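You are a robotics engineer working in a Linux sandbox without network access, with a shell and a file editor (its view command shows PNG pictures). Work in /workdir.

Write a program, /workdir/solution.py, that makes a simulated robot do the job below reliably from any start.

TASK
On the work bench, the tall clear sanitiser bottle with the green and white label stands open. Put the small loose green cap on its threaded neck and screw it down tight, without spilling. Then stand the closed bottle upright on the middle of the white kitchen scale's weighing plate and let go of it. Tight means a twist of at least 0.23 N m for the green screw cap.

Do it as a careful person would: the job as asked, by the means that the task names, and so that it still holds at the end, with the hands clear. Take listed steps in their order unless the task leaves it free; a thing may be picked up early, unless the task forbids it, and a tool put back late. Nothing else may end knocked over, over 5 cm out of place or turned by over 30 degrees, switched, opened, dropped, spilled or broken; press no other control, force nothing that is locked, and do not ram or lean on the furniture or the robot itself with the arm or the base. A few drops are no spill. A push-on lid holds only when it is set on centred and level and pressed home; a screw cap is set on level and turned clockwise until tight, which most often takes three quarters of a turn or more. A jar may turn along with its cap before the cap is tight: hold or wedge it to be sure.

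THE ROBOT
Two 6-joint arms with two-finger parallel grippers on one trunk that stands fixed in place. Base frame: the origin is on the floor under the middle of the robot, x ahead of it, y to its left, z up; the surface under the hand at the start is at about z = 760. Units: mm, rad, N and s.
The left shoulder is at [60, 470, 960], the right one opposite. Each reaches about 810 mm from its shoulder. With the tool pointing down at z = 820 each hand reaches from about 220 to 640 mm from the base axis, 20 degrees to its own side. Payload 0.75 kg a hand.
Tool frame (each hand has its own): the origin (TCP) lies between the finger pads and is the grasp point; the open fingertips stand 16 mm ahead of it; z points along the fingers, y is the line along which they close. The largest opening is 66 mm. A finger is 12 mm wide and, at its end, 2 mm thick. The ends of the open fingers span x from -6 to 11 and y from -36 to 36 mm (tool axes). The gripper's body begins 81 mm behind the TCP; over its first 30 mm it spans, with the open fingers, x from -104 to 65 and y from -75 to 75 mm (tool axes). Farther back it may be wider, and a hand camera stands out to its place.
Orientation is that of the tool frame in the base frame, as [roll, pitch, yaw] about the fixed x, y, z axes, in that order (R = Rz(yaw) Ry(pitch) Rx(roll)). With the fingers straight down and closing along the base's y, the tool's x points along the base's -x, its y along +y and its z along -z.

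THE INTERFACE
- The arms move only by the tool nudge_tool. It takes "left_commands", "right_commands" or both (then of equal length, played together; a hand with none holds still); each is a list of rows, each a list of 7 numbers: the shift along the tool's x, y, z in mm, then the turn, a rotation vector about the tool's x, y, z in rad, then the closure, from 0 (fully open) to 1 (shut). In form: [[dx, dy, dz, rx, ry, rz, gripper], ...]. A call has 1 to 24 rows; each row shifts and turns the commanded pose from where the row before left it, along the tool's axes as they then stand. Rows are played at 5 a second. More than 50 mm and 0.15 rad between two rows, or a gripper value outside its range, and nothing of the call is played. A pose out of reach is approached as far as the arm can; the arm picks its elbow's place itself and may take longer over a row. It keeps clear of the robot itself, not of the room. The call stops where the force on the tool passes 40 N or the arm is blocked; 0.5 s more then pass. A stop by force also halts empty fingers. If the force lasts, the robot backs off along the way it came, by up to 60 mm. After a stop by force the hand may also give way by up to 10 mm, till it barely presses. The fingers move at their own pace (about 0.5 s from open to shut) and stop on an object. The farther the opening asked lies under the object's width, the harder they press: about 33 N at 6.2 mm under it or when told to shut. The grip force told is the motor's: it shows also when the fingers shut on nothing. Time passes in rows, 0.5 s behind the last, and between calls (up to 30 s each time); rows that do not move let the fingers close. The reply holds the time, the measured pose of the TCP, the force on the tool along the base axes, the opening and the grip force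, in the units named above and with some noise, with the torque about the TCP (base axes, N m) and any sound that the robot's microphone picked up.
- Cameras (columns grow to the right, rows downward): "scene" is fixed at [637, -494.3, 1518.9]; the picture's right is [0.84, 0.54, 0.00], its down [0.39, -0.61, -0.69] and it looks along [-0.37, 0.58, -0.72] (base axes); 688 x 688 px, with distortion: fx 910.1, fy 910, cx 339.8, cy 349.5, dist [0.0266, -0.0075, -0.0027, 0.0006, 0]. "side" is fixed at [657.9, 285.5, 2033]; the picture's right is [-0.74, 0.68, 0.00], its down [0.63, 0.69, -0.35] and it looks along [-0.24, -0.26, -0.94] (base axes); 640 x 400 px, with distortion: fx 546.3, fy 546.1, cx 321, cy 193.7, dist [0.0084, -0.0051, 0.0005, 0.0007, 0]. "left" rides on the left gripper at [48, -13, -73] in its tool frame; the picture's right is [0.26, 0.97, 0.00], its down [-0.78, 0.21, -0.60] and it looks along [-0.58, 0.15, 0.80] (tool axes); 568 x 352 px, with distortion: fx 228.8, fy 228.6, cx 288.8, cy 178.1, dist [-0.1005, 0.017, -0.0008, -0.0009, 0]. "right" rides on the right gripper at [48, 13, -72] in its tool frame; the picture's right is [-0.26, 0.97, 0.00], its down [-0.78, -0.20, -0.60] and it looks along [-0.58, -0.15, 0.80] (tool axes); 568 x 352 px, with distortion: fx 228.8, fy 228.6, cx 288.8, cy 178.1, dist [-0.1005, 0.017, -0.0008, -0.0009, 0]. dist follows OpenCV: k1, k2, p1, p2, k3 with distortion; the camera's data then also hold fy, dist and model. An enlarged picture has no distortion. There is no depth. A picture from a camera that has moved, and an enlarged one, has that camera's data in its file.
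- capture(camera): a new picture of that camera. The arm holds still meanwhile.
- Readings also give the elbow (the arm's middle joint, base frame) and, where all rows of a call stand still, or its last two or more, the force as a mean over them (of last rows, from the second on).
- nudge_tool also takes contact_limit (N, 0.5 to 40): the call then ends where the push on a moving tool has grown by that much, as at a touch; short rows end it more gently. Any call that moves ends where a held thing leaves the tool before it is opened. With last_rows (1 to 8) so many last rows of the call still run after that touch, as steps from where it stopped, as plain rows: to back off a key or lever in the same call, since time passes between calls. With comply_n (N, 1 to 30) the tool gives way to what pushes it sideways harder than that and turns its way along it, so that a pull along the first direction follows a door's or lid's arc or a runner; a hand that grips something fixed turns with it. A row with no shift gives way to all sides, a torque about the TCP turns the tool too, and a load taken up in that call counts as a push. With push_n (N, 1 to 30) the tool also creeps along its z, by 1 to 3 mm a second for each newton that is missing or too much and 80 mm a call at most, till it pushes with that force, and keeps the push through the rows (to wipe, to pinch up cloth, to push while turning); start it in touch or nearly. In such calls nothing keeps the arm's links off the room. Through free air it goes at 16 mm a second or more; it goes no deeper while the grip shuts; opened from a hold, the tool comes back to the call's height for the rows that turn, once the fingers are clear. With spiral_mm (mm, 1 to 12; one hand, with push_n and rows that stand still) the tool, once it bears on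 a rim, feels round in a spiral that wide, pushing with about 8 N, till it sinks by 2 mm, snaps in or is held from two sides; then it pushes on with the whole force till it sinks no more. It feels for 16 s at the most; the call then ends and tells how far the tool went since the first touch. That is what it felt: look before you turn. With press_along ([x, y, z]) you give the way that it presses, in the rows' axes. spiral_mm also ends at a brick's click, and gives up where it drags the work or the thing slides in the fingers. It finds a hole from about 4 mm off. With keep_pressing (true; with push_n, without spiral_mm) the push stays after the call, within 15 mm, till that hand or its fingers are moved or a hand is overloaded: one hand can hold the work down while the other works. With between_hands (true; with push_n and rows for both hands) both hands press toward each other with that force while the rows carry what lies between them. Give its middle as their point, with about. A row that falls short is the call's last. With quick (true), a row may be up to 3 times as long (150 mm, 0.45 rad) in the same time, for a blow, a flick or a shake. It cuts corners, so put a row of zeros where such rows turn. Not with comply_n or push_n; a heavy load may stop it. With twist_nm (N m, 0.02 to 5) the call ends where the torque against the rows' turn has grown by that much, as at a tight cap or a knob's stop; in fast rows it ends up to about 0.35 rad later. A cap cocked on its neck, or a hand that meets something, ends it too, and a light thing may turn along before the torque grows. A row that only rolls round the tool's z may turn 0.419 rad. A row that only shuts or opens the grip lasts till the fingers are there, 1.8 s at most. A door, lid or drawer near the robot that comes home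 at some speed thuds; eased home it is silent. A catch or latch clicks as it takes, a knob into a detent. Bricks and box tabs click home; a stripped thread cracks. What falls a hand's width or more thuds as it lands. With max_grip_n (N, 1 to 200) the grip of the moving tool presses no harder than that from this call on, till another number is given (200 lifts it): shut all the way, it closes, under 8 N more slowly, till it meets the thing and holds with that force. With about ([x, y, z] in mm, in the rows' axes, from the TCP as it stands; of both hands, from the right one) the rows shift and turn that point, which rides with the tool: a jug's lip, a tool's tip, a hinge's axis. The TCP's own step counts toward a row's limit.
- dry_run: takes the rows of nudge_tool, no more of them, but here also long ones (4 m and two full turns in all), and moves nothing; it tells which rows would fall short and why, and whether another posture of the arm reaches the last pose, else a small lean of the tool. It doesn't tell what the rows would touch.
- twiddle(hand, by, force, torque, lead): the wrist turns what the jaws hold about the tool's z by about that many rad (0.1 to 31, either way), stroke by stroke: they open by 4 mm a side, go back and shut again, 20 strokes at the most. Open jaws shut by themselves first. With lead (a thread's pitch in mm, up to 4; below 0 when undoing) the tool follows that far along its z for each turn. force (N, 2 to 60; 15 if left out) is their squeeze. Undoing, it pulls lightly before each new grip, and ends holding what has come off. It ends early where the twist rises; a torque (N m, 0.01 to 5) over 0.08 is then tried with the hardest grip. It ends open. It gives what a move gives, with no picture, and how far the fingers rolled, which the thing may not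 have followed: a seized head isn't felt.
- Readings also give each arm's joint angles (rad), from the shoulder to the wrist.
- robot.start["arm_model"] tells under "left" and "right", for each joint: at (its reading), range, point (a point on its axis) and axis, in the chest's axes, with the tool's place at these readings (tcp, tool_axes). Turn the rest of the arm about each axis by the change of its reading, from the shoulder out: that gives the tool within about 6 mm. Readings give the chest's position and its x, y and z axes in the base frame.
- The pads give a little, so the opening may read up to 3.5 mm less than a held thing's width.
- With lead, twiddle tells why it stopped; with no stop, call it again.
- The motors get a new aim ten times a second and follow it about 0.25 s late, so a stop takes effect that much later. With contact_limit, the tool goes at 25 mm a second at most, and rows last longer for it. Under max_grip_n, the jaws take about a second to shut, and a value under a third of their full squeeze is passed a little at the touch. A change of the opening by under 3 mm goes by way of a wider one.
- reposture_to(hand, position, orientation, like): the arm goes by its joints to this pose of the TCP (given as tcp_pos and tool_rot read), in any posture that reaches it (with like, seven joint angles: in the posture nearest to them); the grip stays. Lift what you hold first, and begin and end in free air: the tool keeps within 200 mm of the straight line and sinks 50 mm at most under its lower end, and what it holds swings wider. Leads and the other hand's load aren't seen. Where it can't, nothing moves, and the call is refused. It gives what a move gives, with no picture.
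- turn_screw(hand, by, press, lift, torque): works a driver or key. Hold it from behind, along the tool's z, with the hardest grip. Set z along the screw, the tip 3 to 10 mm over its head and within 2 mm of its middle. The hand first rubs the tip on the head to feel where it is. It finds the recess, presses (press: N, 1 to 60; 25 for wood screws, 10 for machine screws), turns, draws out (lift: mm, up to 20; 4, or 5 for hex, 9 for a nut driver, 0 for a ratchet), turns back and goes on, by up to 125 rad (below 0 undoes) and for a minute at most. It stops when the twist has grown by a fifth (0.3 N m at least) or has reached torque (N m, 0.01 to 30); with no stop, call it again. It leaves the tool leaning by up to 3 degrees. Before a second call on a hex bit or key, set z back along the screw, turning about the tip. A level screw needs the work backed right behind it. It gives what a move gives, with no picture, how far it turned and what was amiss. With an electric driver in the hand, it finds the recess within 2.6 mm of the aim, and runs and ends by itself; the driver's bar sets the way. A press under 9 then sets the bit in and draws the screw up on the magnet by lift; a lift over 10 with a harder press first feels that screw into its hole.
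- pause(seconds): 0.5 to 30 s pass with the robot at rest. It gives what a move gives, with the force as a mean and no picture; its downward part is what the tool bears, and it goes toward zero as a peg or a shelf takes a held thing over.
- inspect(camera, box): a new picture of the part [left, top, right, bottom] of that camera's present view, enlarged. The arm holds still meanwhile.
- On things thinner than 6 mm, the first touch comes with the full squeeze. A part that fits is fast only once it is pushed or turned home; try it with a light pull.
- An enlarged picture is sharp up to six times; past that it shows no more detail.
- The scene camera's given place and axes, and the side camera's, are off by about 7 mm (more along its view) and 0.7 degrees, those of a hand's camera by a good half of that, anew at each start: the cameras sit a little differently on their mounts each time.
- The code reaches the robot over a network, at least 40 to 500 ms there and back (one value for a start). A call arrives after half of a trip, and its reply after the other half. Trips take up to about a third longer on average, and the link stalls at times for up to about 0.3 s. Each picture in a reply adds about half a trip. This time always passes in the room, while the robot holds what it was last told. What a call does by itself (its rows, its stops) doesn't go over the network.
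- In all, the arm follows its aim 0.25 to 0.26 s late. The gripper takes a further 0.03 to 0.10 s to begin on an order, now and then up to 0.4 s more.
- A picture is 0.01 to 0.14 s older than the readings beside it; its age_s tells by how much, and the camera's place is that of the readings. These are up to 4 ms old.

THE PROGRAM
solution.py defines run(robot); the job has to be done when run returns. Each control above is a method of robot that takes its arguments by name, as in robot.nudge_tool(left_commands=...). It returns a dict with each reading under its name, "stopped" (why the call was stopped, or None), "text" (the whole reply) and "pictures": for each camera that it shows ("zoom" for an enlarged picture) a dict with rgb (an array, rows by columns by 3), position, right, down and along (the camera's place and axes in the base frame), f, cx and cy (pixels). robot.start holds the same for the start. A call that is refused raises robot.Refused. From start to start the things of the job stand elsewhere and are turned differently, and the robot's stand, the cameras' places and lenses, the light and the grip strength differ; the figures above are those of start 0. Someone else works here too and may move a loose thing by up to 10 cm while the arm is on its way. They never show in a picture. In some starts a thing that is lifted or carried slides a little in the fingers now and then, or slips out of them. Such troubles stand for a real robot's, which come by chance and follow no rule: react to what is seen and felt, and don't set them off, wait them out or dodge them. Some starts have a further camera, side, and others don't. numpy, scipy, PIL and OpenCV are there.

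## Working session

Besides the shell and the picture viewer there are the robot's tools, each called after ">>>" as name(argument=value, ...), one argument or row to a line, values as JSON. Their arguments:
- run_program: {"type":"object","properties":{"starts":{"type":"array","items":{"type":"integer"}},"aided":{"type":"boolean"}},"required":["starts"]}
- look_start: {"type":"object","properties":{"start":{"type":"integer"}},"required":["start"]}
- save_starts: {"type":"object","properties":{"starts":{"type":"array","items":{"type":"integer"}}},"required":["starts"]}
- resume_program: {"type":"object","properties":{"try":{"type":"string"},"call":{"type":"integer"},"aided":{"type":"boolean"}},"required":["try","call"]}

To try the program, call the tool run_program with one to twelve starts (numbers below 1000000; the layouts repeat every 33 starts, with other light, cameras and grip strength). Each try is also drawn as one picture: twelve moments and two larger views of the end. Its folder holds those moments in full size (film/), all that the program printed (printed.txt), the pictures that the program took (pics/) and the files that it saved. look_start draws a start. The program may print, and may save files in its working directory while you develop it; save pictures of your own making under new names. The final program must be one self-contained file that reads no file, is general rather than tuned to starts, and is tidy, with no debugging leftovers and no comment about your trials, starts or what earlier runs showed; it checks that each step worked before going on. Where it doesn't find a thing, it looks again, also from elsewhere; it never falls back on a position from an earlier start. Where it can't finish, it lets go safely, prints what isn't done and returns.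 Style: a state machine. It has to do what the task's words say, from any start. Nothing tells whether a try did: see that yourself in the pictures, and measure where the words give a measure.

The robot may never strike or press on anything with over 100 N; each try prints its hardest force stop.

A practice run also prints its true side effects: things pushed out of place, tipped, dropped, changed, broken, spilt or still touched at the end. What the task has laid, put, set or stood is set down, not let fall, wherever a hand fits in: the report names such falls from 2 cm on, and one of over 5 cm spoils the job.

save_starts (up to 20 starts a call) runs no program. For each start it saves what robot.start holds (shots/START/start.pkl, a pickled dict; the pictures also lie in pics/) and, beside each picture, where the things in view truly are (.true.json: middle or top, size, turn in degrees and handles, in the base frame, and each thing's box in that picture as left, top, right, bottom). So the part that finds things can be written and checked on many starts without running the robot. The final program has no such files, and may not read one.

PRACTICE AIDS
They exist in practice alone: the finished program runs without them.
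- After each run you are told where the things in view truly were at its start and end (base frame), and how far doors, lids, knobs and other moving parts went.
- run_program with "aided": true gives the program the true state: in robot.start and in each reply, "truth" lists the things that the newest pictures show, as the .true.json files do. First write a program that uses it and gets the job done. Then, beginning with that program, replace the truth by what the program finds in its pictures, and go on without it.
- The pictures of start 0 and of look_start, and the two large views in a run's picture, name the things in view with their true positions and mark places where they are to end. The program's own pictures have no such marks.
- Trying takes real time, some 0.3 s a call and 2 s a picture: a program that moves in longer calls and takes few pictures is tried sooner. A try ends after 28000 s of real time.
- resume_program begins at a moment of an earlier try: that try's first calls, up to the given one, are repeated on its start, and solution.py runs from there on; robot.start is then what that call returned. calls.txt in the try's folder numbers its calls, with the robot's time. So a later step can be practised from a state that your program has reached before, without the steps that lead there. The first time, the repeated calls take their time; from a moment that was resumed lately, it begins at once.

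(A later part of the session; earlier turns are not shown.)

>>> run_program(
  starts=[2,4,11,14,17,21,25,36],
  aided=true,
)

```text
start 2: the program ran to its end; ended at 32 s after 28 calls; force stops 0; side effects: none; picture: runs/005_start2/film.png
truly, at the start (base frame, mm): sanitiser refill bottle middle [356.0, -33.0, 848.0], turned -10.0 degrees; kitchen scale pan top [470.0, 112.0, 778.0], turned 180.0 degrees; small orange pump middle [575.0, -215.0, 871.0], slid to -0.0 (shut 0.0, open 6.0); green screw cap middle [430.0, -190.0, 768.0], turned 180.0 degrees; white spray button middle [570.0, -300.0, 871.0], slid to -0.0 (shut 0.0, open 5.0); clear spray cover middle [570.0, -300.0, 867.0], turned 165.0 degrees; pink spray button middle [570.0, -130.0, 871.0], slid to -0.0 (shut 0.0, open 5.0); clear spray cover middle [570.0, -130.0, 867.0], turned -170.0 degrees; orange pump top middle [570.0, -215.0, 812.0], turned 4.0 degrees; kitchen scale tare button middle [415.0, 216.0, 779.0], slid to -0.0 (shut 0.0, open 2.0); white spray top middle [570.0, -300.0, 813.0], turned 165.0 degrees; kitchen scale middle [470.0, 130.0, 769.0], turned 180.0 degrees; pink spray top middle [570.0, -130.0, 813.0], turned -170.0 degrees; large white pump head middle [581.0, -440.0, 992.0], slid to -0.0 (shut 0.0, open 14.0); small orange-topped lotion bottle middle [570.0, -215.0, 805.0], turned 4.0 degrees; small white-topped spray bottle middle [570.0, -300.0, 805.0], turned 165.0 degrees
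truly, at the end (base frame, mm): sanitiser refill bottle middle [356.0, -33.0, 848.0], turned -10.0 degrees; kitchen scale pan top [470.0, 112.0, 778.0], turned 180.0 degrees; kitchen scale middle [470.0, 130.0, 769.0], turned 180.0 degrees; kitchen scale tare button middle [415.0, 216.0, 779.0], slid to -0.0 (shut 0.0, open 2.0); pink spray button middle [570.0, -130.0, 871.0], slid to -0.0 (shut 0.0, open 5.0); clear spray cover middle [570.0, -130.0, 867.0], turned -170.0 degrees; pink spray top middle [570.0, -130.0, 813.0], turned -170.0 degrees; green screw cap middle [430.0, -190.0, 768.0], turned 180.0 degrees; small pink-topped spray bottle middle [570.0, -130.0, 805.0], turned -170.0 degrees; small orange pump middle [575.0, -215.0, 871.0], slid to -0.0 (shut 0.0, open 6.0); orange pump top middle [570.0, -215.0, 812.0], turned 4.0 degrees; small orange-topped lotion bottle middle [570.0, -215.0, 805.0], turned 4.0 degrees; white spray button middle [570.0, -300.0, 871.0], slid to -0.0 (shut 0.0, open 5.0); clear spray cover middle [570.0, -300.0, 867.0], turned 165.0 degrees; white spray top middle [570.0, -300.0, 813.0], turned 165.0 degrees; blue spray button middle [720.0, -10.0, 871.0], slid to -0.0 (shut 0.0, open 5.0)
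truly, parts that move: small orange pump slides from 0 (shut) to 6 (open) mm: -0 at the start, -0 to -0 on the way, -0 at the end; white spray button slides from 0 (shut) to 5 (open) mm: -0 at the start, -0 to -0 on the way, -0 at the end; pink spray button slides from 0 (shut) to 5 (open) mm: -0 at the start, -0 to -0 on the way, -0 at the end; kitchen scale tare button slides from 0 (shut) to 2 (open) mm: -0 at the start, -0 to -0 on the way, -0 at the end; large white pump head slides from 0 (shut) to 14 (open) mm: -0 at the start, -0 to -0 on the way, -0 at the end; blue spray button slides from 0 (shut) to 5 (open) mm: -0 at the start, -0 to -0 on the way, -0 at the end
right at [ 362.5 -257.6 1034.9] err [ 2.5  2.4 -5.1] [-0.7  1.   0. ] F [13.5, 10.3, 5.6] [-0.29, 0.22, -0.03]
left at [ 397.3  128.6 1053.8] err [-2.7 -1.4  3.8] [-0.4  0.1 -0.5] F [-12.5, 12.0, -6.7] [-0.18, -0.08, -0.04]
left at [ 425.1   58.7 1031.9] err [  5.1  -1.3 -18.1] [1.6 1.2 0.3] F [19.1, -17.2, 6.3] [0.3, 0.16, -0.09]
left at [ 340.4  135.2 1005.7] err [-0.8 -1.2 17.7] [-1.4 -2.3 -0.1] F [3.0, -2.7, 5.9] [0.26, -0.01, 0.03]
left at [339.7 136.7 920.7] err [-1.5  0.3 -2.3] [-0.3  0.5 -0. ] F [-3.2, 0.1, 3.0] [-0.33, -0.07, 0.01]
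left at [343.9  92.1 961.7] err [-1.2  0.   0.1] [ 0.6  0.1 -0.3] F [0.1, 2.4, -10.4] [-0.31, 0.05, -0.17]
left at [350.7  32.5 941.8] err [ 0.6 -1.9  0.7] [ 0.3 -0.4  0.1] F [-9.6, 7.3, 4.0] [0.41, -0.07, 0.2]
right at [ 428.4 -194.4 1009. ] err [-1.6 -4.4  9. ] [ 0.5 -0.7 -0.1] F [-13.8, -10.8, -6.9] [0.07, -0.31, 0.01]
right at [356.6 -32.  999. ] err [ 0.6  1.  -1. ] [-0.4 -0.   0.1] F [-15.5, -23.7, -9.7] [0.34, -0.12, 0.04]

start 4: the program ran to its end; ended at 30 s after 28 calls; force stops 0; side effects: none; picture: runs/005_start4/film.png
truly, at the start (base frame, mm): sanitiser refill bottle middle [390.0, -86.0, 848.0], turned -81.0 degrees; kitchen scale pan top [520.0, 162.0, 778.0], turned -180.0 degrees; green screw cap middle [480.0, -140.0, 768.0], turned -180.0 degrees; kitchen scale tare button middle [465.0, 266.0, 779.0], slid to -0.0 (shut 0.0, open 2.0); kitchen scale middle [520.0, 180.0, 769.0], turned -180.0 degrees; small orange pump middle [625.0, -165.0, 871.0], slid to -0.0 (shut 0.0, open 6.0); white spray button middle [620.0, -250.0, 871.0], slid to -0.0 (shut 0.0, open 5.0); clear spray cover middle [620.0, -250.0, 867.0], turned 165.0 degrees; pink spray button middle [620.0, -80.0, 871.0], slid to -0.0 (shut 0.0, open 5.0); clear spray cover middle [620.0, -80.0, 867.0], turned -170.0 degrees; large white pump head middle [631.0, -390.0, 992.0], slid to -0.0 (shut 0.0, open 14.0); orange pump top middle [620.0, -165.0, 812.0], turned 4.0 degrees; white spray top middle [620.0, -250.0, 813.0], turned 165.0 degrees; pink spray top middle [620.0, -80.0, 813.0], turned -170.0 degrees; large white pump top middle [635.0, -395.0, 869.0], turned -146.0 degrees; small orange-topped lotion bottle middle [620.0, -165.0, 805.0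], turned 4.0 degrees
truly, at the end (base frame, mm): sanitiser refill bottle middle [390.0, -86.0, 848.0], turned -81.0 degrees; kitchen scale pan top [520.0, 162.0, 778.0], turned -180.0 degrees; green screw cap middle [480.0, -140.0, 768.0], turned -180.0 degrees; pink spray button middle [620.0, -80.0, 871.0], slid to -0.0 (shut 0.0, open 5.0); clear spray cover middle [620.0, -80.0, 867.0], turned -170.0 degrees; pink spray top middle [620.0, -80.0, 813.0], turned -170.0 degrees; small pink-topped spray bottle middle [620.0, -80.0, 805.0], turned -170.0 degrees; small orange pump middle [625.0, -165.0, 871.0], slid to -0.0 (shut 0.0, open 6.0); orange pump top middle [620.0, -165.0, 812.0], turned 4.0 degrees; kitchen scale middle [520.0, 180.0, 769.0], turned -180.0 degrees; small orange-topped lotion bottle middle [620.0, -165.0, 805.0], turned 4.0 degrees; white spray button middle [620.0, -250.0, 871.0], slid to -0.0 (shut 0.0, open 5.0); clear spray cover middle [620.0, -250.0, 867.0], turned 165.0 degrees; white spray top middle [620.0, -250.0, 813.0], turned 165.0 degrees; kitchen scale tare button middle [465.0, 266.0, 779.0], slid to -0.0 (shut 0.0, open 2.0); small white-topped spray bottle middle [620.0, -250.0, 805.0], turned 165.0 degrees
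truly, parts that move: kitchen scale tare button slides from 0 (shut) to 2 (open) mm: -0 at the start, -0 to -0 on the way, -0 at the end; small orange pump slides from 0 (shut) to 6 (open) mm: -0 at the start, -0 to -0 on the way, -0 at the end; white spray button slides from 0 (shut) to 5 (open) mm: -0 at the start, -0 to -0 on the way, -0 at the end; pink spray button slides from 0 (shut) to 5 (open) mm: -0 at the start, -0 to -0 on the way, -0 at the end; large white pump head slides from 0 (shut) to 14 (open) mm: -0 at the start, -0 to -0 on the way, -0 at the end
right at [ 361.7 -257.8 1035.8] err [ 1.7  2.2 -4.2] [-0.3  0.7 -0.1] F [14.0, 9.4, 5.1] [-0.28, 0.25, -0.05]
left at [ 397.2  130.  1053. ] err [-2.8  0.   3. ] [-0.2  0.3 -0.5] F [-7.9, 8.0, -3.8] [0.11, 0.27, -0.06]
left at [ 424.6   59.2 1031.7] err [  4.6  -0.8 -18.3] [1.6 1.  0.6] F [16.6, -15.6, 4.4] [0.25, 0.1, -0.07]
left at [ 373.9   82.9 1008.2] err [-1.3 -0.5 20.2] [-1.4 -1.8 -0.5] F [0.8, -2.2, 4.7] [0.29, -0.02, 0.07]
left at [375.3  83.3 919.7] err [ 0.1 -0.1 -3.3] [-0.2  0.3  0.3] F [-6.5, 4.1, 2.5] [-0.08, 0.08, 0.1]
left at [379.3  39.  961. ] err [ 0.2 -0.1 -0.6] [ 0.5 -0.2 -0.4] F [3.4, -1.4, -7.7] [0.09, -0.03, -0.06]
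left at [385.6 -19.6 940.6] err [ 1.5 -1.  -0.5] [ 0.  -0.2  0.2] F [-8.3, 10.0, 3.9] [0.16, -0.09, 0.01]
right at [ 477.1 -141.6 1007.6] err [-2.9 -1.6  7.6] [ 0.3 -0.6  0.1] F [-21.2, -17.0, -10.1] [0.19, -0.15, 0.06]
right at [ 389.3  -86.3 1001.4] err [-0.7 -0.3  1.4] [0.3 0.  0. ] F [18.3, 21.0, 6.6] [-0.31, 0.13, 0.02]

start 11: the program ran to its end; ended at 21 s after 28 calls; force stops 0; side effects: none; picture: runs/005_start11/film.png
truly, at the start (base frame, mm): sanitiser refill bottle middle [340.0, -77.0, 848.0], turned -150.0 degrees; kitchen scale pan top [470.0, 112.0, 778.0], turned 180.0 degrees; small orange pump middle [575.0, -215.0, 871.0], slid to -0.0 (shut 0.0, open 6.0); green screw cap middle [430.0, -190.0, 768.0], turned 180.0 degrees; pink spray button middle [570.0, -130.0, 871.0], slid to -0.0 (shut 0.0, open 5.0); clear spray cover middle [570.0, -130.0, 867.0], turned -170.0 degrees; white spray button middle [570.0, -300.0, 871.0], slid to -0.0 (shut 0.0, open 5.0); clear spray cover middle [570.0, -300.0, 867.0], turned 165.0 degrees; orange pump top middle [570.0, -215.0, 812.0], turned 4.0 degrees; kitchen scale tare button middle [415.0, 216.0, 779.0], slid to -0.0 (shut 0.0, open 2.0); pink spray top middle [570.0, -130.0, 813.0], turned -170.0 degrees; white spray top middle [570.0, -300.0, 813.0], turned 165.0 degrees; kitchen scale middle [470.0, 130.0, 769.0], turned 180.0 degrees; small orange-topped lotion bottle middle [570.0, -215.0, 805.0], turned 4.0 degrees; small pink-topped spray bottle middle [570.0, -130.0, 805.0], turned -170.0 degrees; small white-topped spray bottle middle [570.0, -300.0, 805.0], turned 165.0 degrees
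truly, at the end (base frame, mm): sanitiser refill bottle middle [340.0, -77.0, 848.0], turned -150.0 degrees; kitchen scale pan top [470.0, 112.0, 778.0], turned 180.0 degrees; kitchen scale middle [470.0, 130.0, 769.0], turned 180.0 degrees; green screw cap middle [430.0, -190.0, 768.0], turned 180.0 degrees; pink spray button middle [570.0, -130.0, 871.0], slid to -0.0 (shut 0.0, open 5.0); clear spray cover middle [570.0, -130.0, 867.0], turned -170.0 degrees; pink spray top middle [570.0, -130.0, 813.0], turned -170.0 degrees; kitchen scale tare button middle [415.0, 216.0, 779.0], slid to -0.0 (shut 0.0, open 2.0); small pink-topped spray bottle middle [570.0, -130.0, 805.0], turned -170.0 degrees; small orange pump middle [575.0, -215.0, 871.0], slid to -0.0 (shut 0.0, open 6.0); orange pump top middle [570.0, -215.0, 812.0], turned 4.0 degrees; small orange-topped lotion bottle middle [570.0, -215.0, 805.0], turned 4.0 degrees; white spray button middle [570.0, -300.0, 871.0], slid to -0.0 (shut 0.0, open 5.0); clear spray cover middle [570.0, -300.0, 867.0], turned 165.0 degrees; white spray top middle [570.0, -300.0, 813.0], turned 165.0 degrees; blue spray button middle [720.0, -10.0, 871.0], slid to -0.0 (shut 0.0, open 5.0)
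truly, parts that move: small orange pump slides from 0 (shut) to 6 (open) mm: -0 at the start, -0 to -0 on the way, -0 at the end; pink spray button slides from 0 (shut) to 5 (open) mm: -0 at the start, -0 to -0 on the way, -0 at the end; white spray button slides from 0 (shut) to 5 (open) mm: -0 at the start, -0 to -0 on the way, -0 at the end; kitchen scale tare button slides from 0 (shut) to 2 (open) mm: -0 at the start, -0 to -0 on the way, -0 at the end; large white pump head slides from 0 (shut) to 14 (open) mm: -0 at the start, -0 to -0 on the way, -0 at the end; blue spray button slides from 0 (shut) to 5 (open) mm: -0 at the start, -0 to -0 on the way, -0 at the end
right at [ 362.3 -257.1 1034.8] err [ 2.3  2.9 -5.2] [-0.6  0.9  0.1] F [12.8, 9.9, 5.0] [-0.23, 0.13, -0.03]
left at [ 397.4  130.  1053.4] err [-2.6  0.   3.4] [-0.3 -0.2 -0.4] F [-16.4, 15.4, -10.5] [-0.35, -0.18, -0.06]
left at [ 424.4   59.3 1032.8] err [  4.4  -0.7 -17.2] [1.9 1.4 0.4] F [18.7, -16.8, 4.8] [0.26, 0.14, -0.07]
left at [ 326.5   92.4 1006.4] err [ 1.3  0.  18.4] [-1.7 -2.2  0.1] F [3.1, -1.0, 5.6] [0.27, 0.0, 0.11]
left at [322.9  91.5 920.4] err [-2.3 -0.9 -2.6] [-0.2  0.5 -0.1] F [-8.3, 5.0, 5.5] [-0.29, -0.02, 0.02]
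left at [328.1  47.1 961.3] err [-1.  -1.  -0.3] [ 0.7 -0.1 -0.2] F [0.7, 2.3, -10.3] [-0.27, 0.05, -0.26]
left at [335.1  -9.2 938.7] err [ 1.   0.4 -2.4] [ 0.1 -0.1  0.4] F [-8.2, 10.9, 2.5] [-0.02, -0.06, -0.14]
right at [ 427.  -192.8 1007.4] err [-3.  -2.8  7.4] [ 0.4 -0.7  0.1] F [-14.8, -11.5, -6.4] [0.26, -0.17, 0.03]
right at [ 341.3  -75.7 1000.5] err [1.3 1.3 0.5] [-0.  -0.1 -0.3] F [-2.9, -4.5, -0.3] [0.05, -0.18, 0.03]

start 14: the program ran to its end; ended at 30 s after 28 calls; force stops 0; side effects: none; picture: runs/005_start14/film.png
truly, at the start (base frame, mm): sanitiser refill bottle middle [345.0, -16.0, 848.0], turned 7.0 degrees; kitchen scale pan top [470.0, 162.0, 778.0], turned 180.0 degrees; green screw cap middle [430.0, -140.0, 768.0], turned 180.0 degrees; pink spray button middle [570.0, -80.0, 871.0], slid to -0.0 (shut 0.0, open 5.0); clear spray cover middle [570.0, -80.0, 867.0], turned -170.0 degrees; small orange pump middle [575.0, -165.0, 871.0], slid to -0.0 (shut 0.0, open 6.0); kitchen scale tare button middle [415.0, 266.0, 779.0], slid to -0.0 (shut 0.0, open 2.0); pink spray top middle [570.0, -80.0, 813.0], turned -170.0 degrees; kitchen scale middle [470.0, 180.0, 769.0], turned 180.0 degrees; orange pump top middle [570.0, -165.0, 812.0], turned 4.0 degrees; white spray button middle [570.0, -250.0, 871.0], slid to -0.0 (shut 0.0, open 5.0); clear spray cover middle [570.0, -250.0, 867.0], turned 165.0 degrees; white spray top middle [570.0, -250.0, 813.0], turned 165.0 degrees; small pink-topped spray bottle middle [570.0, -80.0, 805.0], turned -170.0 degrees; small orange-topped lotion bottle middle [570.0, -165.0, 805.0], turned 4.0 degrees; small white-topped spray bottle middle [570.0, -250.0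, 805.0], turned 165.0 degrees
truly, at the end (base frame, mm): sanitiser refill bottle middle [345.0, -16.0, 848.0], turned 7.0 degrees; kitchen scale pan top [470.0, 162.0, 778.0], turned 180.0 degrees; kitchen scale middle [470.0, 180.0, 769.0], turned 180.0 degrees; pink spray button middle [570.0, -80.0, 871.0], slid to -0.0 (shut 0.0, open 5.0); clear spray cover middle [570.0, -80.0, 867.0], turned -170.0 degrees; green screw cap middle [430.0, -140.0, 768.0], turned 180.0 degrees; pink spray top middle [570.0, -80.0, 813.0], turned -170.0 degrees; kitchen scale tare button middle [415.0, 266.0, 779.0], slid to -0.0 (shut 0.0, open 2.0); small pink-topped spray bottle middle [570.0, -80.0, 805.0], turned -170.0 degrees; small orange pump middle [575.0, -165.0, 871.0], slid to -0.0 (shut 0.0, open 6.0); orange pump top middle [570.0, -165.0, 812.0], turned 4.0 degrees; small orange-topped lotion bottle middle [570.0, -165.0, 805.0], turned 4.0 degrees; white spray button middle [570.0, -250.0, 871.0], slid to -0.0 (shut 0.0, open 5.0); clear spray cover middle [570.0, -250.0, 867.0], turned 165.0 degrees; white spray top middle [570.0, -250.0, 813.0], turned 165.0 degrees; small white-topped spray bottle middle [570.0, -250.0, 805.0], turned 165.0 degrees
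truly, parts that move: pink spray button slides from 0 (shut) to 5 (open) mm: -0 at the start, -0 to -0 on the way, -0 at the end; small orange pump slides from 0 (shut) to 6 (open) mm: -0 at the start, -0 to -0 on the way, -0 at the end; kitchen scale tare button slides from 0 (shut) to 2 (open) mm: -0 at the start, -0 to -0 on the way, -0 at the end; white spray button slides from 0 (shut) to 5 (open) mm: -0 at the start, -0 to -0 on the way, -0 at the end; large white pump head slides from 0 (shut) to 14 (open) mm: -0 at the start, -0 to -0 on the way, -0 at the end
right at [ 360.6 -255.3 1036.2] err [ 0.6  4.7 -3.8] [-0.4  0.7  0.1] F [14.1, 10.0, 5.7] [-0.28, 0.17, -0.04]
left at [ 398.2  130.2 1052.3] err [-1.8  0.2  2.3] [-0.2 -0.2 -0.7] F [-16.2, 15.2, -9.6] [-0.24, -0.26, -0.03]
left at [ 425.    59.8 1034.1] err [  5.   -0.2 -15.9] [1.8 1.5 0.8] F [16.7, -16.3, 4.7] [0.31, 0.2, -0.09]
left at [ 329.   152.  1003.6] err [-1.2 -1.4 15.6] [-1.4 -1.8 -0.5] F [1.5, -2.6, 5.6] [0.29, 0.04, 0.04]
left at [328.9 152.4 921.1] err [-1.3 -1.  -1.9] [-0.   0.  -0.3] F [-8.8, 2.2, 4.3] [-0.36, -0.07, -0.04]
left at [333.9 108.8 961.3] err [-0.2 -0.3 -0.3] [ 0.5 -0.2  0. ] F [1.5, 0.8, -10.4] [-0.27, 0.04, -0.15]
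left at [339.2  50.9 942. ] err [ 0.1 -0.5  0.9] [ 0.1 -0.3  0. ] F [-8.3, 9.3, 4.7] [-0.29, 0.0, -0.14]
right at [ 426.1 -144.7 1006.8] err [-3.9 -4.7  6.8] [ 0.3 -0.2 -0.1] F [-16.3, -16.0, -8.1] [0.23, -0.12, 0.07]
right at [ 346.   -16.2 1000.5] err [ 1.  -0.2  0.5] [-0.1 -0.2  0.1] F [-15.7, -27.5, -10.1] [0.19, -0.28, 0.01]

start 17: the program ran to its end; ended at 25 s after 28 calls; force stops 0; side effects: none; picture: runs/005_start17/film.png
truly, at the start (base frame, mm): sanitiser refill bottle middle [384.0, -84.0, 848.0], turned -130.0 degrees; kitchen scale pan top [470.0, 112.0, 778.0], turned 180.0 degrees; pink spray button middle [570.0, -130.0, 871.0], slid to -0.0 (shut 0.0, open 5.0); clear spray cover middle [570.0, -130.0, 867.0], turned -170.0 degrees; green screw cap middle [430.0, -190.0, 768.0], turned 180.0 degrees; small orange pump middle [575.0, -215.0, 871.0], slid to -0.0 (shut 0.0, open 6.0); kitchen scale tare button middle [415.0, 216.0, 779.0], slid to -0.0 (shut 0.0, open 2.0); pink spray top middle [570.0, -130.0, 813.0], turned -170.0 degrees; white spray button middle [570.0, -300.0, 871.0], slid to -0.0 (shut 0.0, open 5.0); orange pump top middle [570.0, -215.0, 812.0], turned 4.0 degrees; clear spray cover middle [570.0, -300.0, 867.0], turned 165.0 degrees; kitchen scale middle [470.0, 130.0, 769.0], turned 180.0 degrees; white spray top middle [570.0, -300.0, 813.0], turned 165.0 degrees; small orange-topped lotion bottle middle [570.0, -215.0, 805.0], turned 4.0 degrees; small pink-topped spray bottle middle [570.0, -130.0, 805.0], turned -170.0 degrees; small white-topped spray bottle middle [570.0, -300.0, 805.0], turned 165.0 degrees
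truly, at the end (base frame, mm): sanitiser refill bottle middle [384.0, -84.0, 848.0], turned -130.0 degrees; kitchen scale pan top [470.0, 112.0, 778.0], turned 180.0 degrees; pink spray button middle [570.0, -130.0, 871.0], slid to -0.0 (shut 0.0, open 5.0); clear spray cover middle [570.0, -130.0, 867.0], turned -170.0 degrees; pink spray top middle [570.0, -130.0, 813.0], turned -170.0 degrees; kitchen scale middle [470.0, 130.0, 769.0], turned 180.0 degrees; green screw cap middle [430.0, -190.0, 768.0], turned 180.0 degrees; small pink-topped spray bottle middle [570.0, -130.0, 805.0], turned -170.0 degrees; small orange pump middle [575.0, -215.0, 871.0], slid to -0.0 (shut 0.0, open 6.0); orange pump top middle [570.0, -215.0, 812.0], turned 4.0 degrees; kitchen scale tare button middle [415.0, 216.0, 779.0], slid to -0.0 (shut 0.0, open 2.0); small orange-topped lotion bottle middle [570.0, -215.0, 805.0], turned 4.0 degrees; white spray button middle [570.0, -300.0, 871.0], slid to -0.0 (shut 0.0, open 5.0); clear spray cover middle [570.0, -300.0, 867.0], turned 165.0 degrees; white spray top middle [570.0, -300.0, 813.0], turned 165.0 degrees; small white-topped spray bottle middle [570.0, -300.0, 805.0], turned 165.0 degrees
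truly, parts that move: pink spray button slides from 0 (shut) to 5 (open) mm: -0 at the start, -0 to -0 on the way, -0 at the end; small orange pump slides from 0 (shut) to 6 (open) mm: -0 at the start, -0 to -0 on the way, -0 at the end; kitchen scale tare button slides from 0 (shut) to 2 (open) mm: -0 at the start, -0 to -0 on the way, -0 at the end; white spray button slides from 0 (shut) to 5 (open) mm: -0 at the start, -0 to -0 on the way, -0 at the end; large white pump head slides from 0 (shut) to 14 (open) mm: -0 at the start, -0 to -0 on the way, -0 at the end
right at [ 359.  -255.2 1033.8] err [-1.   4.8 -6.2] [-0.5  0.8 -0.1] F [13.2, 9.6, 6.1] [-0.3, 0.21, 0.0]
left at [ 394.8  132.  1053.1] err [-5.2  2.   3.1] [-0.1  0.2 -0.6] F [-16.7, 16.6, -10.0] [0.09, 0.23, -0.03]
left at [ 426.9   56.  1037.4] err [  6.9  -4.  -12.6] [0.7 0.6 0.5] F [16.7, -14.8, 5.7] [0.34, 0.19, -0.09]
left at [ 369.3   84.5 1004.7] err [ 0.1 -0.9 16.7] [-0.9 -1.6 -0.2] F [2.8, -3.5, 5.8] [0.32, 0.03, 0.1]
left at [368.5  86.9 917.7] err [-0.7  1.5 -5.3] [0.1 0.7 0.1] F [-7.8, 6.0, 2.7] [-0.4, -0.03, -0.06]
left at [373.6  40.6 959.8] err [ 0.5 -0.5 -1.8] [ 0.5 -0.   0.1] F [-1.0, 2.3, -9.9] [-0.33, 0.06, -0.24]
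left at [379.8 -17.8 940.8] err [ 1.7 -1.2 -0.3] [-0.1  0.   0.5] F [-8.9, 9.7, 4.5] [0.25, -0.02, 0.08]
right at [ 431.1 -194.7 1009.6] err [ 1.1 -4.7  9.6] [ 0.5 -0.6  0.2] F [-15.5, -11.1, -8.3] [0.3, -0.23, 0.07]
right at [ 384.7  -82.2 1000.8] err [0.7 1.8 0.8] [ 0.1 -0.3  0. ] F [-8.5, -11.2, -2.6] [0.22, -0.33, 0.03]

start 21: the program ran to its end; ended at 24 s after 28 calls; force stops 0; side effects: none; picture: runs/005_start21/film.png
truly, at the start (base frame, mm): sanitiser refill bottle middle [344.0, -67.0, 848.0], turned 157.0 degrees; kitchen scale pan top [470.0, 112.0, 778.0], turned 180.0 degrees; small orange pump middle [575.0, -215.0, 871.0], slid to -0.0 (shut 0.0, open 6.0); pink spray button middle [570.0, -130.0, 871.0], slid to -0.0 (shut 0.0, open 5.0); clear spray cover middle [570.0, -130.0, 867.0], turned -170.0 degrees; green screw cap middle [430.0, -190.0, 768.0], turned 180.0 degrees; white spray button middle [570.0, -300.0, 871.0], slid to -0.0 (shut 0.0, open 5.0); clear spray cover middle [570.0, -300.0, 867.0], turned 165.0 degrees; orange pump top middle [570.0, -215.0, 812.0], turned 4.0 degrees; pink spray top middle [570.0, -130.0, 813.0], turned -170.0 degrees; white spray top middle [570.0, -300.0, 813.0], turned 165.0 degrees; small orange-topped lotion bottle middle [570.0, -215.0, 805.0], turned 4.0 degrees; small pink-topped spray bottle middle [570.0, -130.0, 805.0], turned -170.0 degrees; small white-topped spray bottle middle [570.0, -300.0, 805.0], turned 165.0 degrees; kitchen scale tare button middle [415.0, 216.0, 779.0], slid to -0.0 (shut 0.0, open 2.0); kitchen scale middle [470.0, 130.0, 769.0], turned 180.0 degrees
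truly, at the end (base frame, mm): sanitiser refill bottle middle [344.0, -67.0, 848.0], turned 157.0 degrees; kitchen scale pan top [470.0, 112.0, 778.0], turned 180.0 degrees; kitchen scale middle [470.0, 130.0, 769.0], turned 180.0 degrees; pink spray button middle [570.0, -130.0, 871.0], slid to -0.0 (shut 0.0, open 5.0); clear spray cover middle [570.0, -130.0, 867.0], turned -170.0 degrees; green screw cap middle [430.0, -190.0, 768.0], turned 180.0 degrees; pink spray top middle [570.0, -130.0, 813.0], turned -170.0 degrees; kitchen scale tare button middle [415.0, 216.0, 779.0], slid to -0.0 (shut 0.0, open 2.0); small pink-topped spray bottle middle [570.0, -130.0, 805.0], turned -170.0 degrees; small orange pump middle [575.0, -215.0, 871.0], slid to -0.0 (shut 0.0, open 6.0); orange pump top middle [570.0, -215.0, 812.0], turned 4.0 degrees; small orange-topped lotion bottle middle [570.0, -215.0, 805.0], turned 4.0 degrees; white spray button middle [570.0, -300.0, 871.0], slid to -0.0 (shut 0.0, open 5.0); clear spray cover middle [570.0, -300.0, 867.0], turned 165.0 degrees; white spray top middle [570.0, -300.0, 813.0], turned 165.0 degrees; blue spray button middle [720.0, -10.0, 871.0], slid to -0.0 (shut 0.0, open 5.0)
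truly, parts that move: small orange pump slides from 0 (shut) to 6 (open) mm: -0 at the start, -0 to -0 on the way, -0 at the end; pink spray button slides from 0 (shut) to 5 (open) mm: -0 at the start, -0 to -0 on the way, -0 at the end; white spray button slides from 0 (shut) to 5 (open) mm: -0 at the start, -0 to -0 on the way, -0 at the end; kitchen scale tare button slides from 0 (shut) to 2 (open) mm: -0 at the start, -0 to -0 on the way, -0 at the end; large white pump head slides from 0 (shut) to 14 (open) mm: -0 at the start, -0 to -0 on the way, -0 at the end; blue spray button slides from 0 (shut) to 5 (open) mm: -0 at the start, -0 to -0 on the way, -0 at the end
right at [ 361.8 -256.7 1034.1] err [ 1.8  3.3 -5.9] [-0.7  1.  -0. ] F [15.1, 11.4, 6.8] [-0.32, 0.31, 0.02]
left at [ 397.7  130.1 1053.8] err [-2.3  0.1  3.8] [-0.6 -0.1 -0.5] F [-16.2, 16.2, -10.9] [-0.35, -0.16, -0.03]
left at [ 424.2   58.6 1033.4] err [  4.2  -1.4 -16.6] [2.  1.3 0.4] F [18.4, -17.6, 5.8] [0.31, 0.14, -0.05]
left at [ 329.7  101.5 1004.7] err [ 0.5 -0.9 16.7] [-1.9 -1.7 -0. ] F [2.9, -1.4, 5.2] [0.29, 0.0, 0.06]
left at [326.6 102.3 921. ] err [-2.6 -0.1 -2. ] [-0.2  0.2 -0. ] F [-4.8, 2.6, 3.0] [-0.4, -0.06, -0.06]
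left at [333.1  57.1 961.3] err [ 0.  -1.  -0.3] [ 0.3  0.1 -0.2] F [1.3, 1.6, -9.7] [-0.28, 0.06, -0.29]
left at [338.7  -0.3 940.4] err [ 0.6 -0.7 -0.7] [ 0.1 -0.1  0.4] F [-7.9, 11.1, 3.7] [0.06, -0.04, -0.08]
right at [ 428.3 -193.  1009.9] err [-1.7 -3.   9.9] [ 0.7 -1.   0.3] F [-16.3, -13.3, -8.1] [0.22, -0.3, 0.02]
right at [344.5 -66.9 999.5] err [ 0.5  0.1 -0.5] [-0.4  0.2 -0.1] F [-14.3, -20.9, -8.8] [0.38, -0.25, -0.01]

start 25: the program ran to its end; ended at 32 s after 28 calls; force stops 0; side effects: none; picture: runs/005_start25/film.png
truly, at the start (base frame, mm): sanitiser refill bottle middle [392.0, -40.0, 848.0], turned -158.0 degrees; kitchen scale pan top [470.0, 112.0, 778.0], turned -180.0 degrees; small orange pump middle [575.0, -215.0, 871.0], slid to -0.0 (shut 0.0, open 6.0); pink spray button middle [570.0, -130.0, 871.0], slid to -0.0 (shut 0.0, open 5.0); clear spray cover middle [570.0, -130.0, 867.0], turned -170.0 degrees; green screw cap middle [430.0, -190.0, 768.0], turned -180.0 degrees; white spray button middle [570.0, -300.0, 871.0], slid to -0.0 (shut 0.0, open 5.0); clear spray cover middle [570.0, -300.0, 867.0], turned 165.0 degrees; orange pump top middle [570.0, -215.0, 812.0], turned 4.0 degrees; kitchen scale tare button middle [415.0, 216.0, 779.0], slid to -0.0 (shut 0.0, open 2.0); pink spray top middle [570.0, -130.0, 813.0], turned -170.0 degrees; kitchen scale middle [470.0, 130.0, 769.0], turned -180.0 degrees; white spray top middle [570.0, -300.0, 813.0], turned 165.0 degrees; small orange-topped lotion bottle middle [570.0, -215.0, 805.0], turned 4.0 degrees; small pink-topped spray bottle middle [570.0, -130.0, 805.0], turned -170.0 degrees; small white-topped spray bottle middle [570.0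, -300.0, 805.0], turned 165.0 degrees
truly, at the end (base frame, mm): sanitiser refill bottle middle [392.0, -40.0, 848.0], turned -158.0 degrees; kitchen scale pan top [470.0, 112.0, 778.0], turned -180.0 degrees; kitchen scale middle [470.0, 130.0, 769.0], turned -180.0 degrees; pink spray button middle [570.0, -130.0, 871.0], slid to -0.0 (shut 0.0, open 5.0); clear spray cover middle [570.0, -130.0, 867.0], turned -170.0 degrees; pink spray top middle [570.0, -130.0, 813.0], turned -170.0 degrees; kitchen scale tare button middle [415.0, 216.0, 779.0], slid to -0.0 (shut 0.0, open 2.0); green screw cap middle [430.0, -190.0, 768.0], turned -180.0 degrees; small pink-topped spray bottle middle [570.0, -130.0, 805.0], turned -170.0 degrees; small orange pump middle [575.0, -215.0, 871.0], slid to -0.0 (shut 0.0, open 6.0); orange pump top middle [570.0, -215.0, 812.0], turned 4.0 degrees; small orange-topped lotion bottle middle [570.0, -215.0, 805.0], turned 4.0 degrees; white spray button middle [570.0, -300.0, 871.0], slid to -0.0 (shut 0.0, open 5.0); clear spray cover middle [570.0, -300.0, 867.0], turned 165.0 degrees; white spray top middle [570.0, -300.0, 813.0], turned 165.0 degrees; blue spray button middle [720.0, -10.0, 871.0], slid to -0.0 (shut 0.0, open 5.0)
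truly, parts that move: small orange pump slides from 0 (shut) to 6 (open) mm: -0 at the start, -0 to -0 on the way, -0 at the end; pink spray button slides from 0 (shut) to 5 (open) mm: -0 at the start, -0 to -0 on the way, -0 at the end; white spray button slides from 0 (shut) to 5 (open) mm: -0 at the start, -0 to -0 on the way, -0 at the end; kitchen scale tare button slides from 0 (shut) to 2 (open) mm: -0 at the start, -0 to -0 on the way, -0 at the end; large white pump head slides from 0 (shut) to 14 (open) mm: -0 at the start, -0 to -0 on the way, -0 at the end; blue spray button slides from 0 (shut) to 5 (open) mm: -0 at the start, -0 to -0 on the way, -0 at the end
right at [ 361.3 -259.8 1033. ] err [ 1.3  0.2 -7. ] [-0.5  0.6 -0.1] F [11.2, 8.5, 3.4] [-0.08, 0.08, -0.03]
left at [ 397.8  131.5 1052.8] err [-2.2  1.5  2.8] [-0.2 -0.1 -0.6] F [-18.8, 16.9, -11.2] [-0.18, -0.28, -0.03]
left at [ 424.1   56.6 1034.9] err [  4.1  -3.4 -15.1] [1.8 1.5 0.8] F [18.9, -17.6, 5.9] [0.26, 0.11, -0.07]
left at [ 378.2  128.5 1005.5] err [ 1.  -0.9 17.5] [-1.7 -2.  -0.3] F [4.0, -2.1, 6.7] [0.25, 0.02, 0.06]
left at [376.7 130.2 923. ] err [-0.5  0.8  0. ] [-0.3  0.1  0.2] F [-3.2, 3.9, 5.3] [-0.28, 0.01, -0.22]
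left at [380.9  83.4 963.4] err [-0.2 -1.7  1.8] [ 0.6 -0.1 -0.4] F [0.5, 0.7, -8.7] [-0.07, 0.02, -0.13]
left at [386.7  26.8 943. ] err [ 0.6 -0.6  1.9] [-0.1 -0.3 -0. ] F [-11.9, 9.0, 3.3] [0.01, -0.02, 0.06]
right at [ 426.4 -192.1 1007.9] err [-3.6 -2.1  7.9] [ 0.4 -0.6  0.4] F [-13.2, -11.3, -6.3] [0.22, -0.24, 0.05]
right at [392.9 -38.9 981. ] err [  0.9   1.1 -19. ] [-1.8  1.1 -0.1] F [21.2, 27.3, 6.6] [-0.29, 0.14, 0.05]

start 36: the program ran to its end; ended at 30 s after 28 calls; force stops 0; side effects: none; picture: runs/005_start36/film.png
truly, at the start (base frame, mm): sanitiser refill bottle middle [394.0, -57.0, 848.0], turned -169.0 degrees; kitchen scale pan top [520.0, 162.0, 778.0], turned 180.0 degrees; kitchen scale middle [520.0, 180.0, 769.0], turned 180.0 degrees; kitchen scale tare button middle [465.0, 266.0, 779.0], slid to -0.0 (shut 0.0, open 2.0); pink spray button middle [620.0, -80.0, 871.0], slid to -0.0 (shut 0.0, open 5.0); clear spray cover middle [620.0, -80.0, 867.0], turned -170.0 degrees; pink spray top middle [620.0, -80.0, 813.0], turned -170.0 degrees; green screw cap middle [480.0, -140.0, 768.0], turned 180.0 degrees; small pink-topped spray bottle middle [620.0, -80.0, 805.0], turned -170.0 degrees; small orange pump middle [625.0, -165.0, 871.0], slid to -0.0 (shut 0.0, open 6.0); orange pump top middle [620.0, -165.0, 812.0], turned 4.0 degrees
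truly, at the end (base frame, mm): sanitiser refill bottle middle [394.0, -57.0, 848.0], turned -169.0 degrees; kitchen scale pan top [520.0, 162.0, 778.0], turned 180.0 degrees; green screw cap middle [480.0, -140.0, 768.0], turned 180.0 degrees; pink spray button middle [620.0, -80.0, 871.0], slid to -0.0 (shut 0.0, open 5.0); clear spray cover middle [620.0, -80.0, 867.0], turned -170.0 degrees; pink spray top middle [620.0, -80.0, 813.0], turned -170.0 degrees; kitchen scale middle [520.0, 180.0, 769.0], turned 180.0 degrees; small pink-topped spray bottle middle [620.0, -80.0, 805.0], turned -170.0 degrees; small orange pump middle [625.0, -165.0, 871.0], slid to -0.0 (shut 0.0, open 6.0); orange pump top middle [620.0, -165.0, 812.0], turned 4.0 degrees; kitchen scale tare button middle [465.0, 266.0, 779.0], slid to -0.0 (shut 0.0, open 2.0); small orange-topped lotion bottle middle [620.0, -165.0, 805.0], turned 4.0 degrees; white spray button middle [620.0, -250.0, 871.0], slid to -0.0 (shut 0.0, open 5.0); clear spray cover middle [620.0, -250.0, 867.0], turned 165.0 degrees; white spray top middle [620.0, -250.0, 813.0], turned 165.0 degrees; small white-topped spray bottle middle [620.0, -250.0, 805.0], turned 165.0 degrees
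truly, parts that move: kitchen scale tare button slides from 0 (shut) to 2 (open) mm: -0 at the start, -0 to -0 on the way, -0 at the end; pink spray button slides from 0 (shut) to 5 (open) mm: -0 at the start, -0 to -0 on the way, -0 at the end; small orange pump slides from 0 (shut) to 6 (open) mm: -0 at the start, -0 to -0 on the way, -0 at the end; large white pump head slides from 0 (shut) to 14 (open) mm: -0 at the start, -0 to -0 on the way, -0 at the end; white spray button slides from 0 (shut) to 5 (open) mm: -0 at the start, -0 to -0 on the way, -0 at the end
right at [ 360.7 -258.1 1033.8] err [ 0.7  1.9 -6.2] [-0.4  1.2  0.3] F [12.2, 9.7, 4.4] [-0.28, 0.26, -0.03]
left at [ 397.4  130.4 1053.6] err [-2.6  0.4  3.6] [-0.4 -0.1 -0.8] F [-15.8, 15.5, -9.6] [-0.27, -0.21, -0.02]
left at [ 424.3   58.6 1034.2] err [  4.3  -1.4 -15.8] [1.7 1.1 0.9] F [16.4, -15.9, 5.6] [0.31, 0.16, -0.08]
left at [ 378.3  111.1 1005.6] err [-0.9 -1.3 17.6] [-1.5 -1.9 -0.3] F [3.4, -2.0, 4.5] [0.26, 0.0, 0.03]
left at [378.3 113.  919.4] err [-0.9  0.6 -3.6] [0.2 0.6 0.2] F [-7.3, 4.2, 3.1] [-0.17, 0.03, -0.1]
left at [382.9  68.1 961.3] err [-0.2  0.  -0.3] [ 0.2 -0.1  0.1] F [0.9, 0.5, -8.5] [-0.25, 0.03, -0.19]
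left at [387.2   8.8 940. ] err [-0.9 -1.6 -1.1] [-0.   0.1 -0.1] F [-10.0, 8.2, 4.6] [0.34, -0.09, 0.13]
right at [ 479.5 -142.2 1010.4] err [-0.5 -2.2 10.4] [ 0.5 -0.6  0.1] F [-18.1, -15.6, -7.7] [0.25, -0.12, 0.06]
right at [ 393.9  -55.2 1000.5] err [-0.1  1.8  0.5] [-0.2 -0.1 -0.1] F [-7.6, -10.7, -5.2] [0.2, -0.32, 0.02]
```

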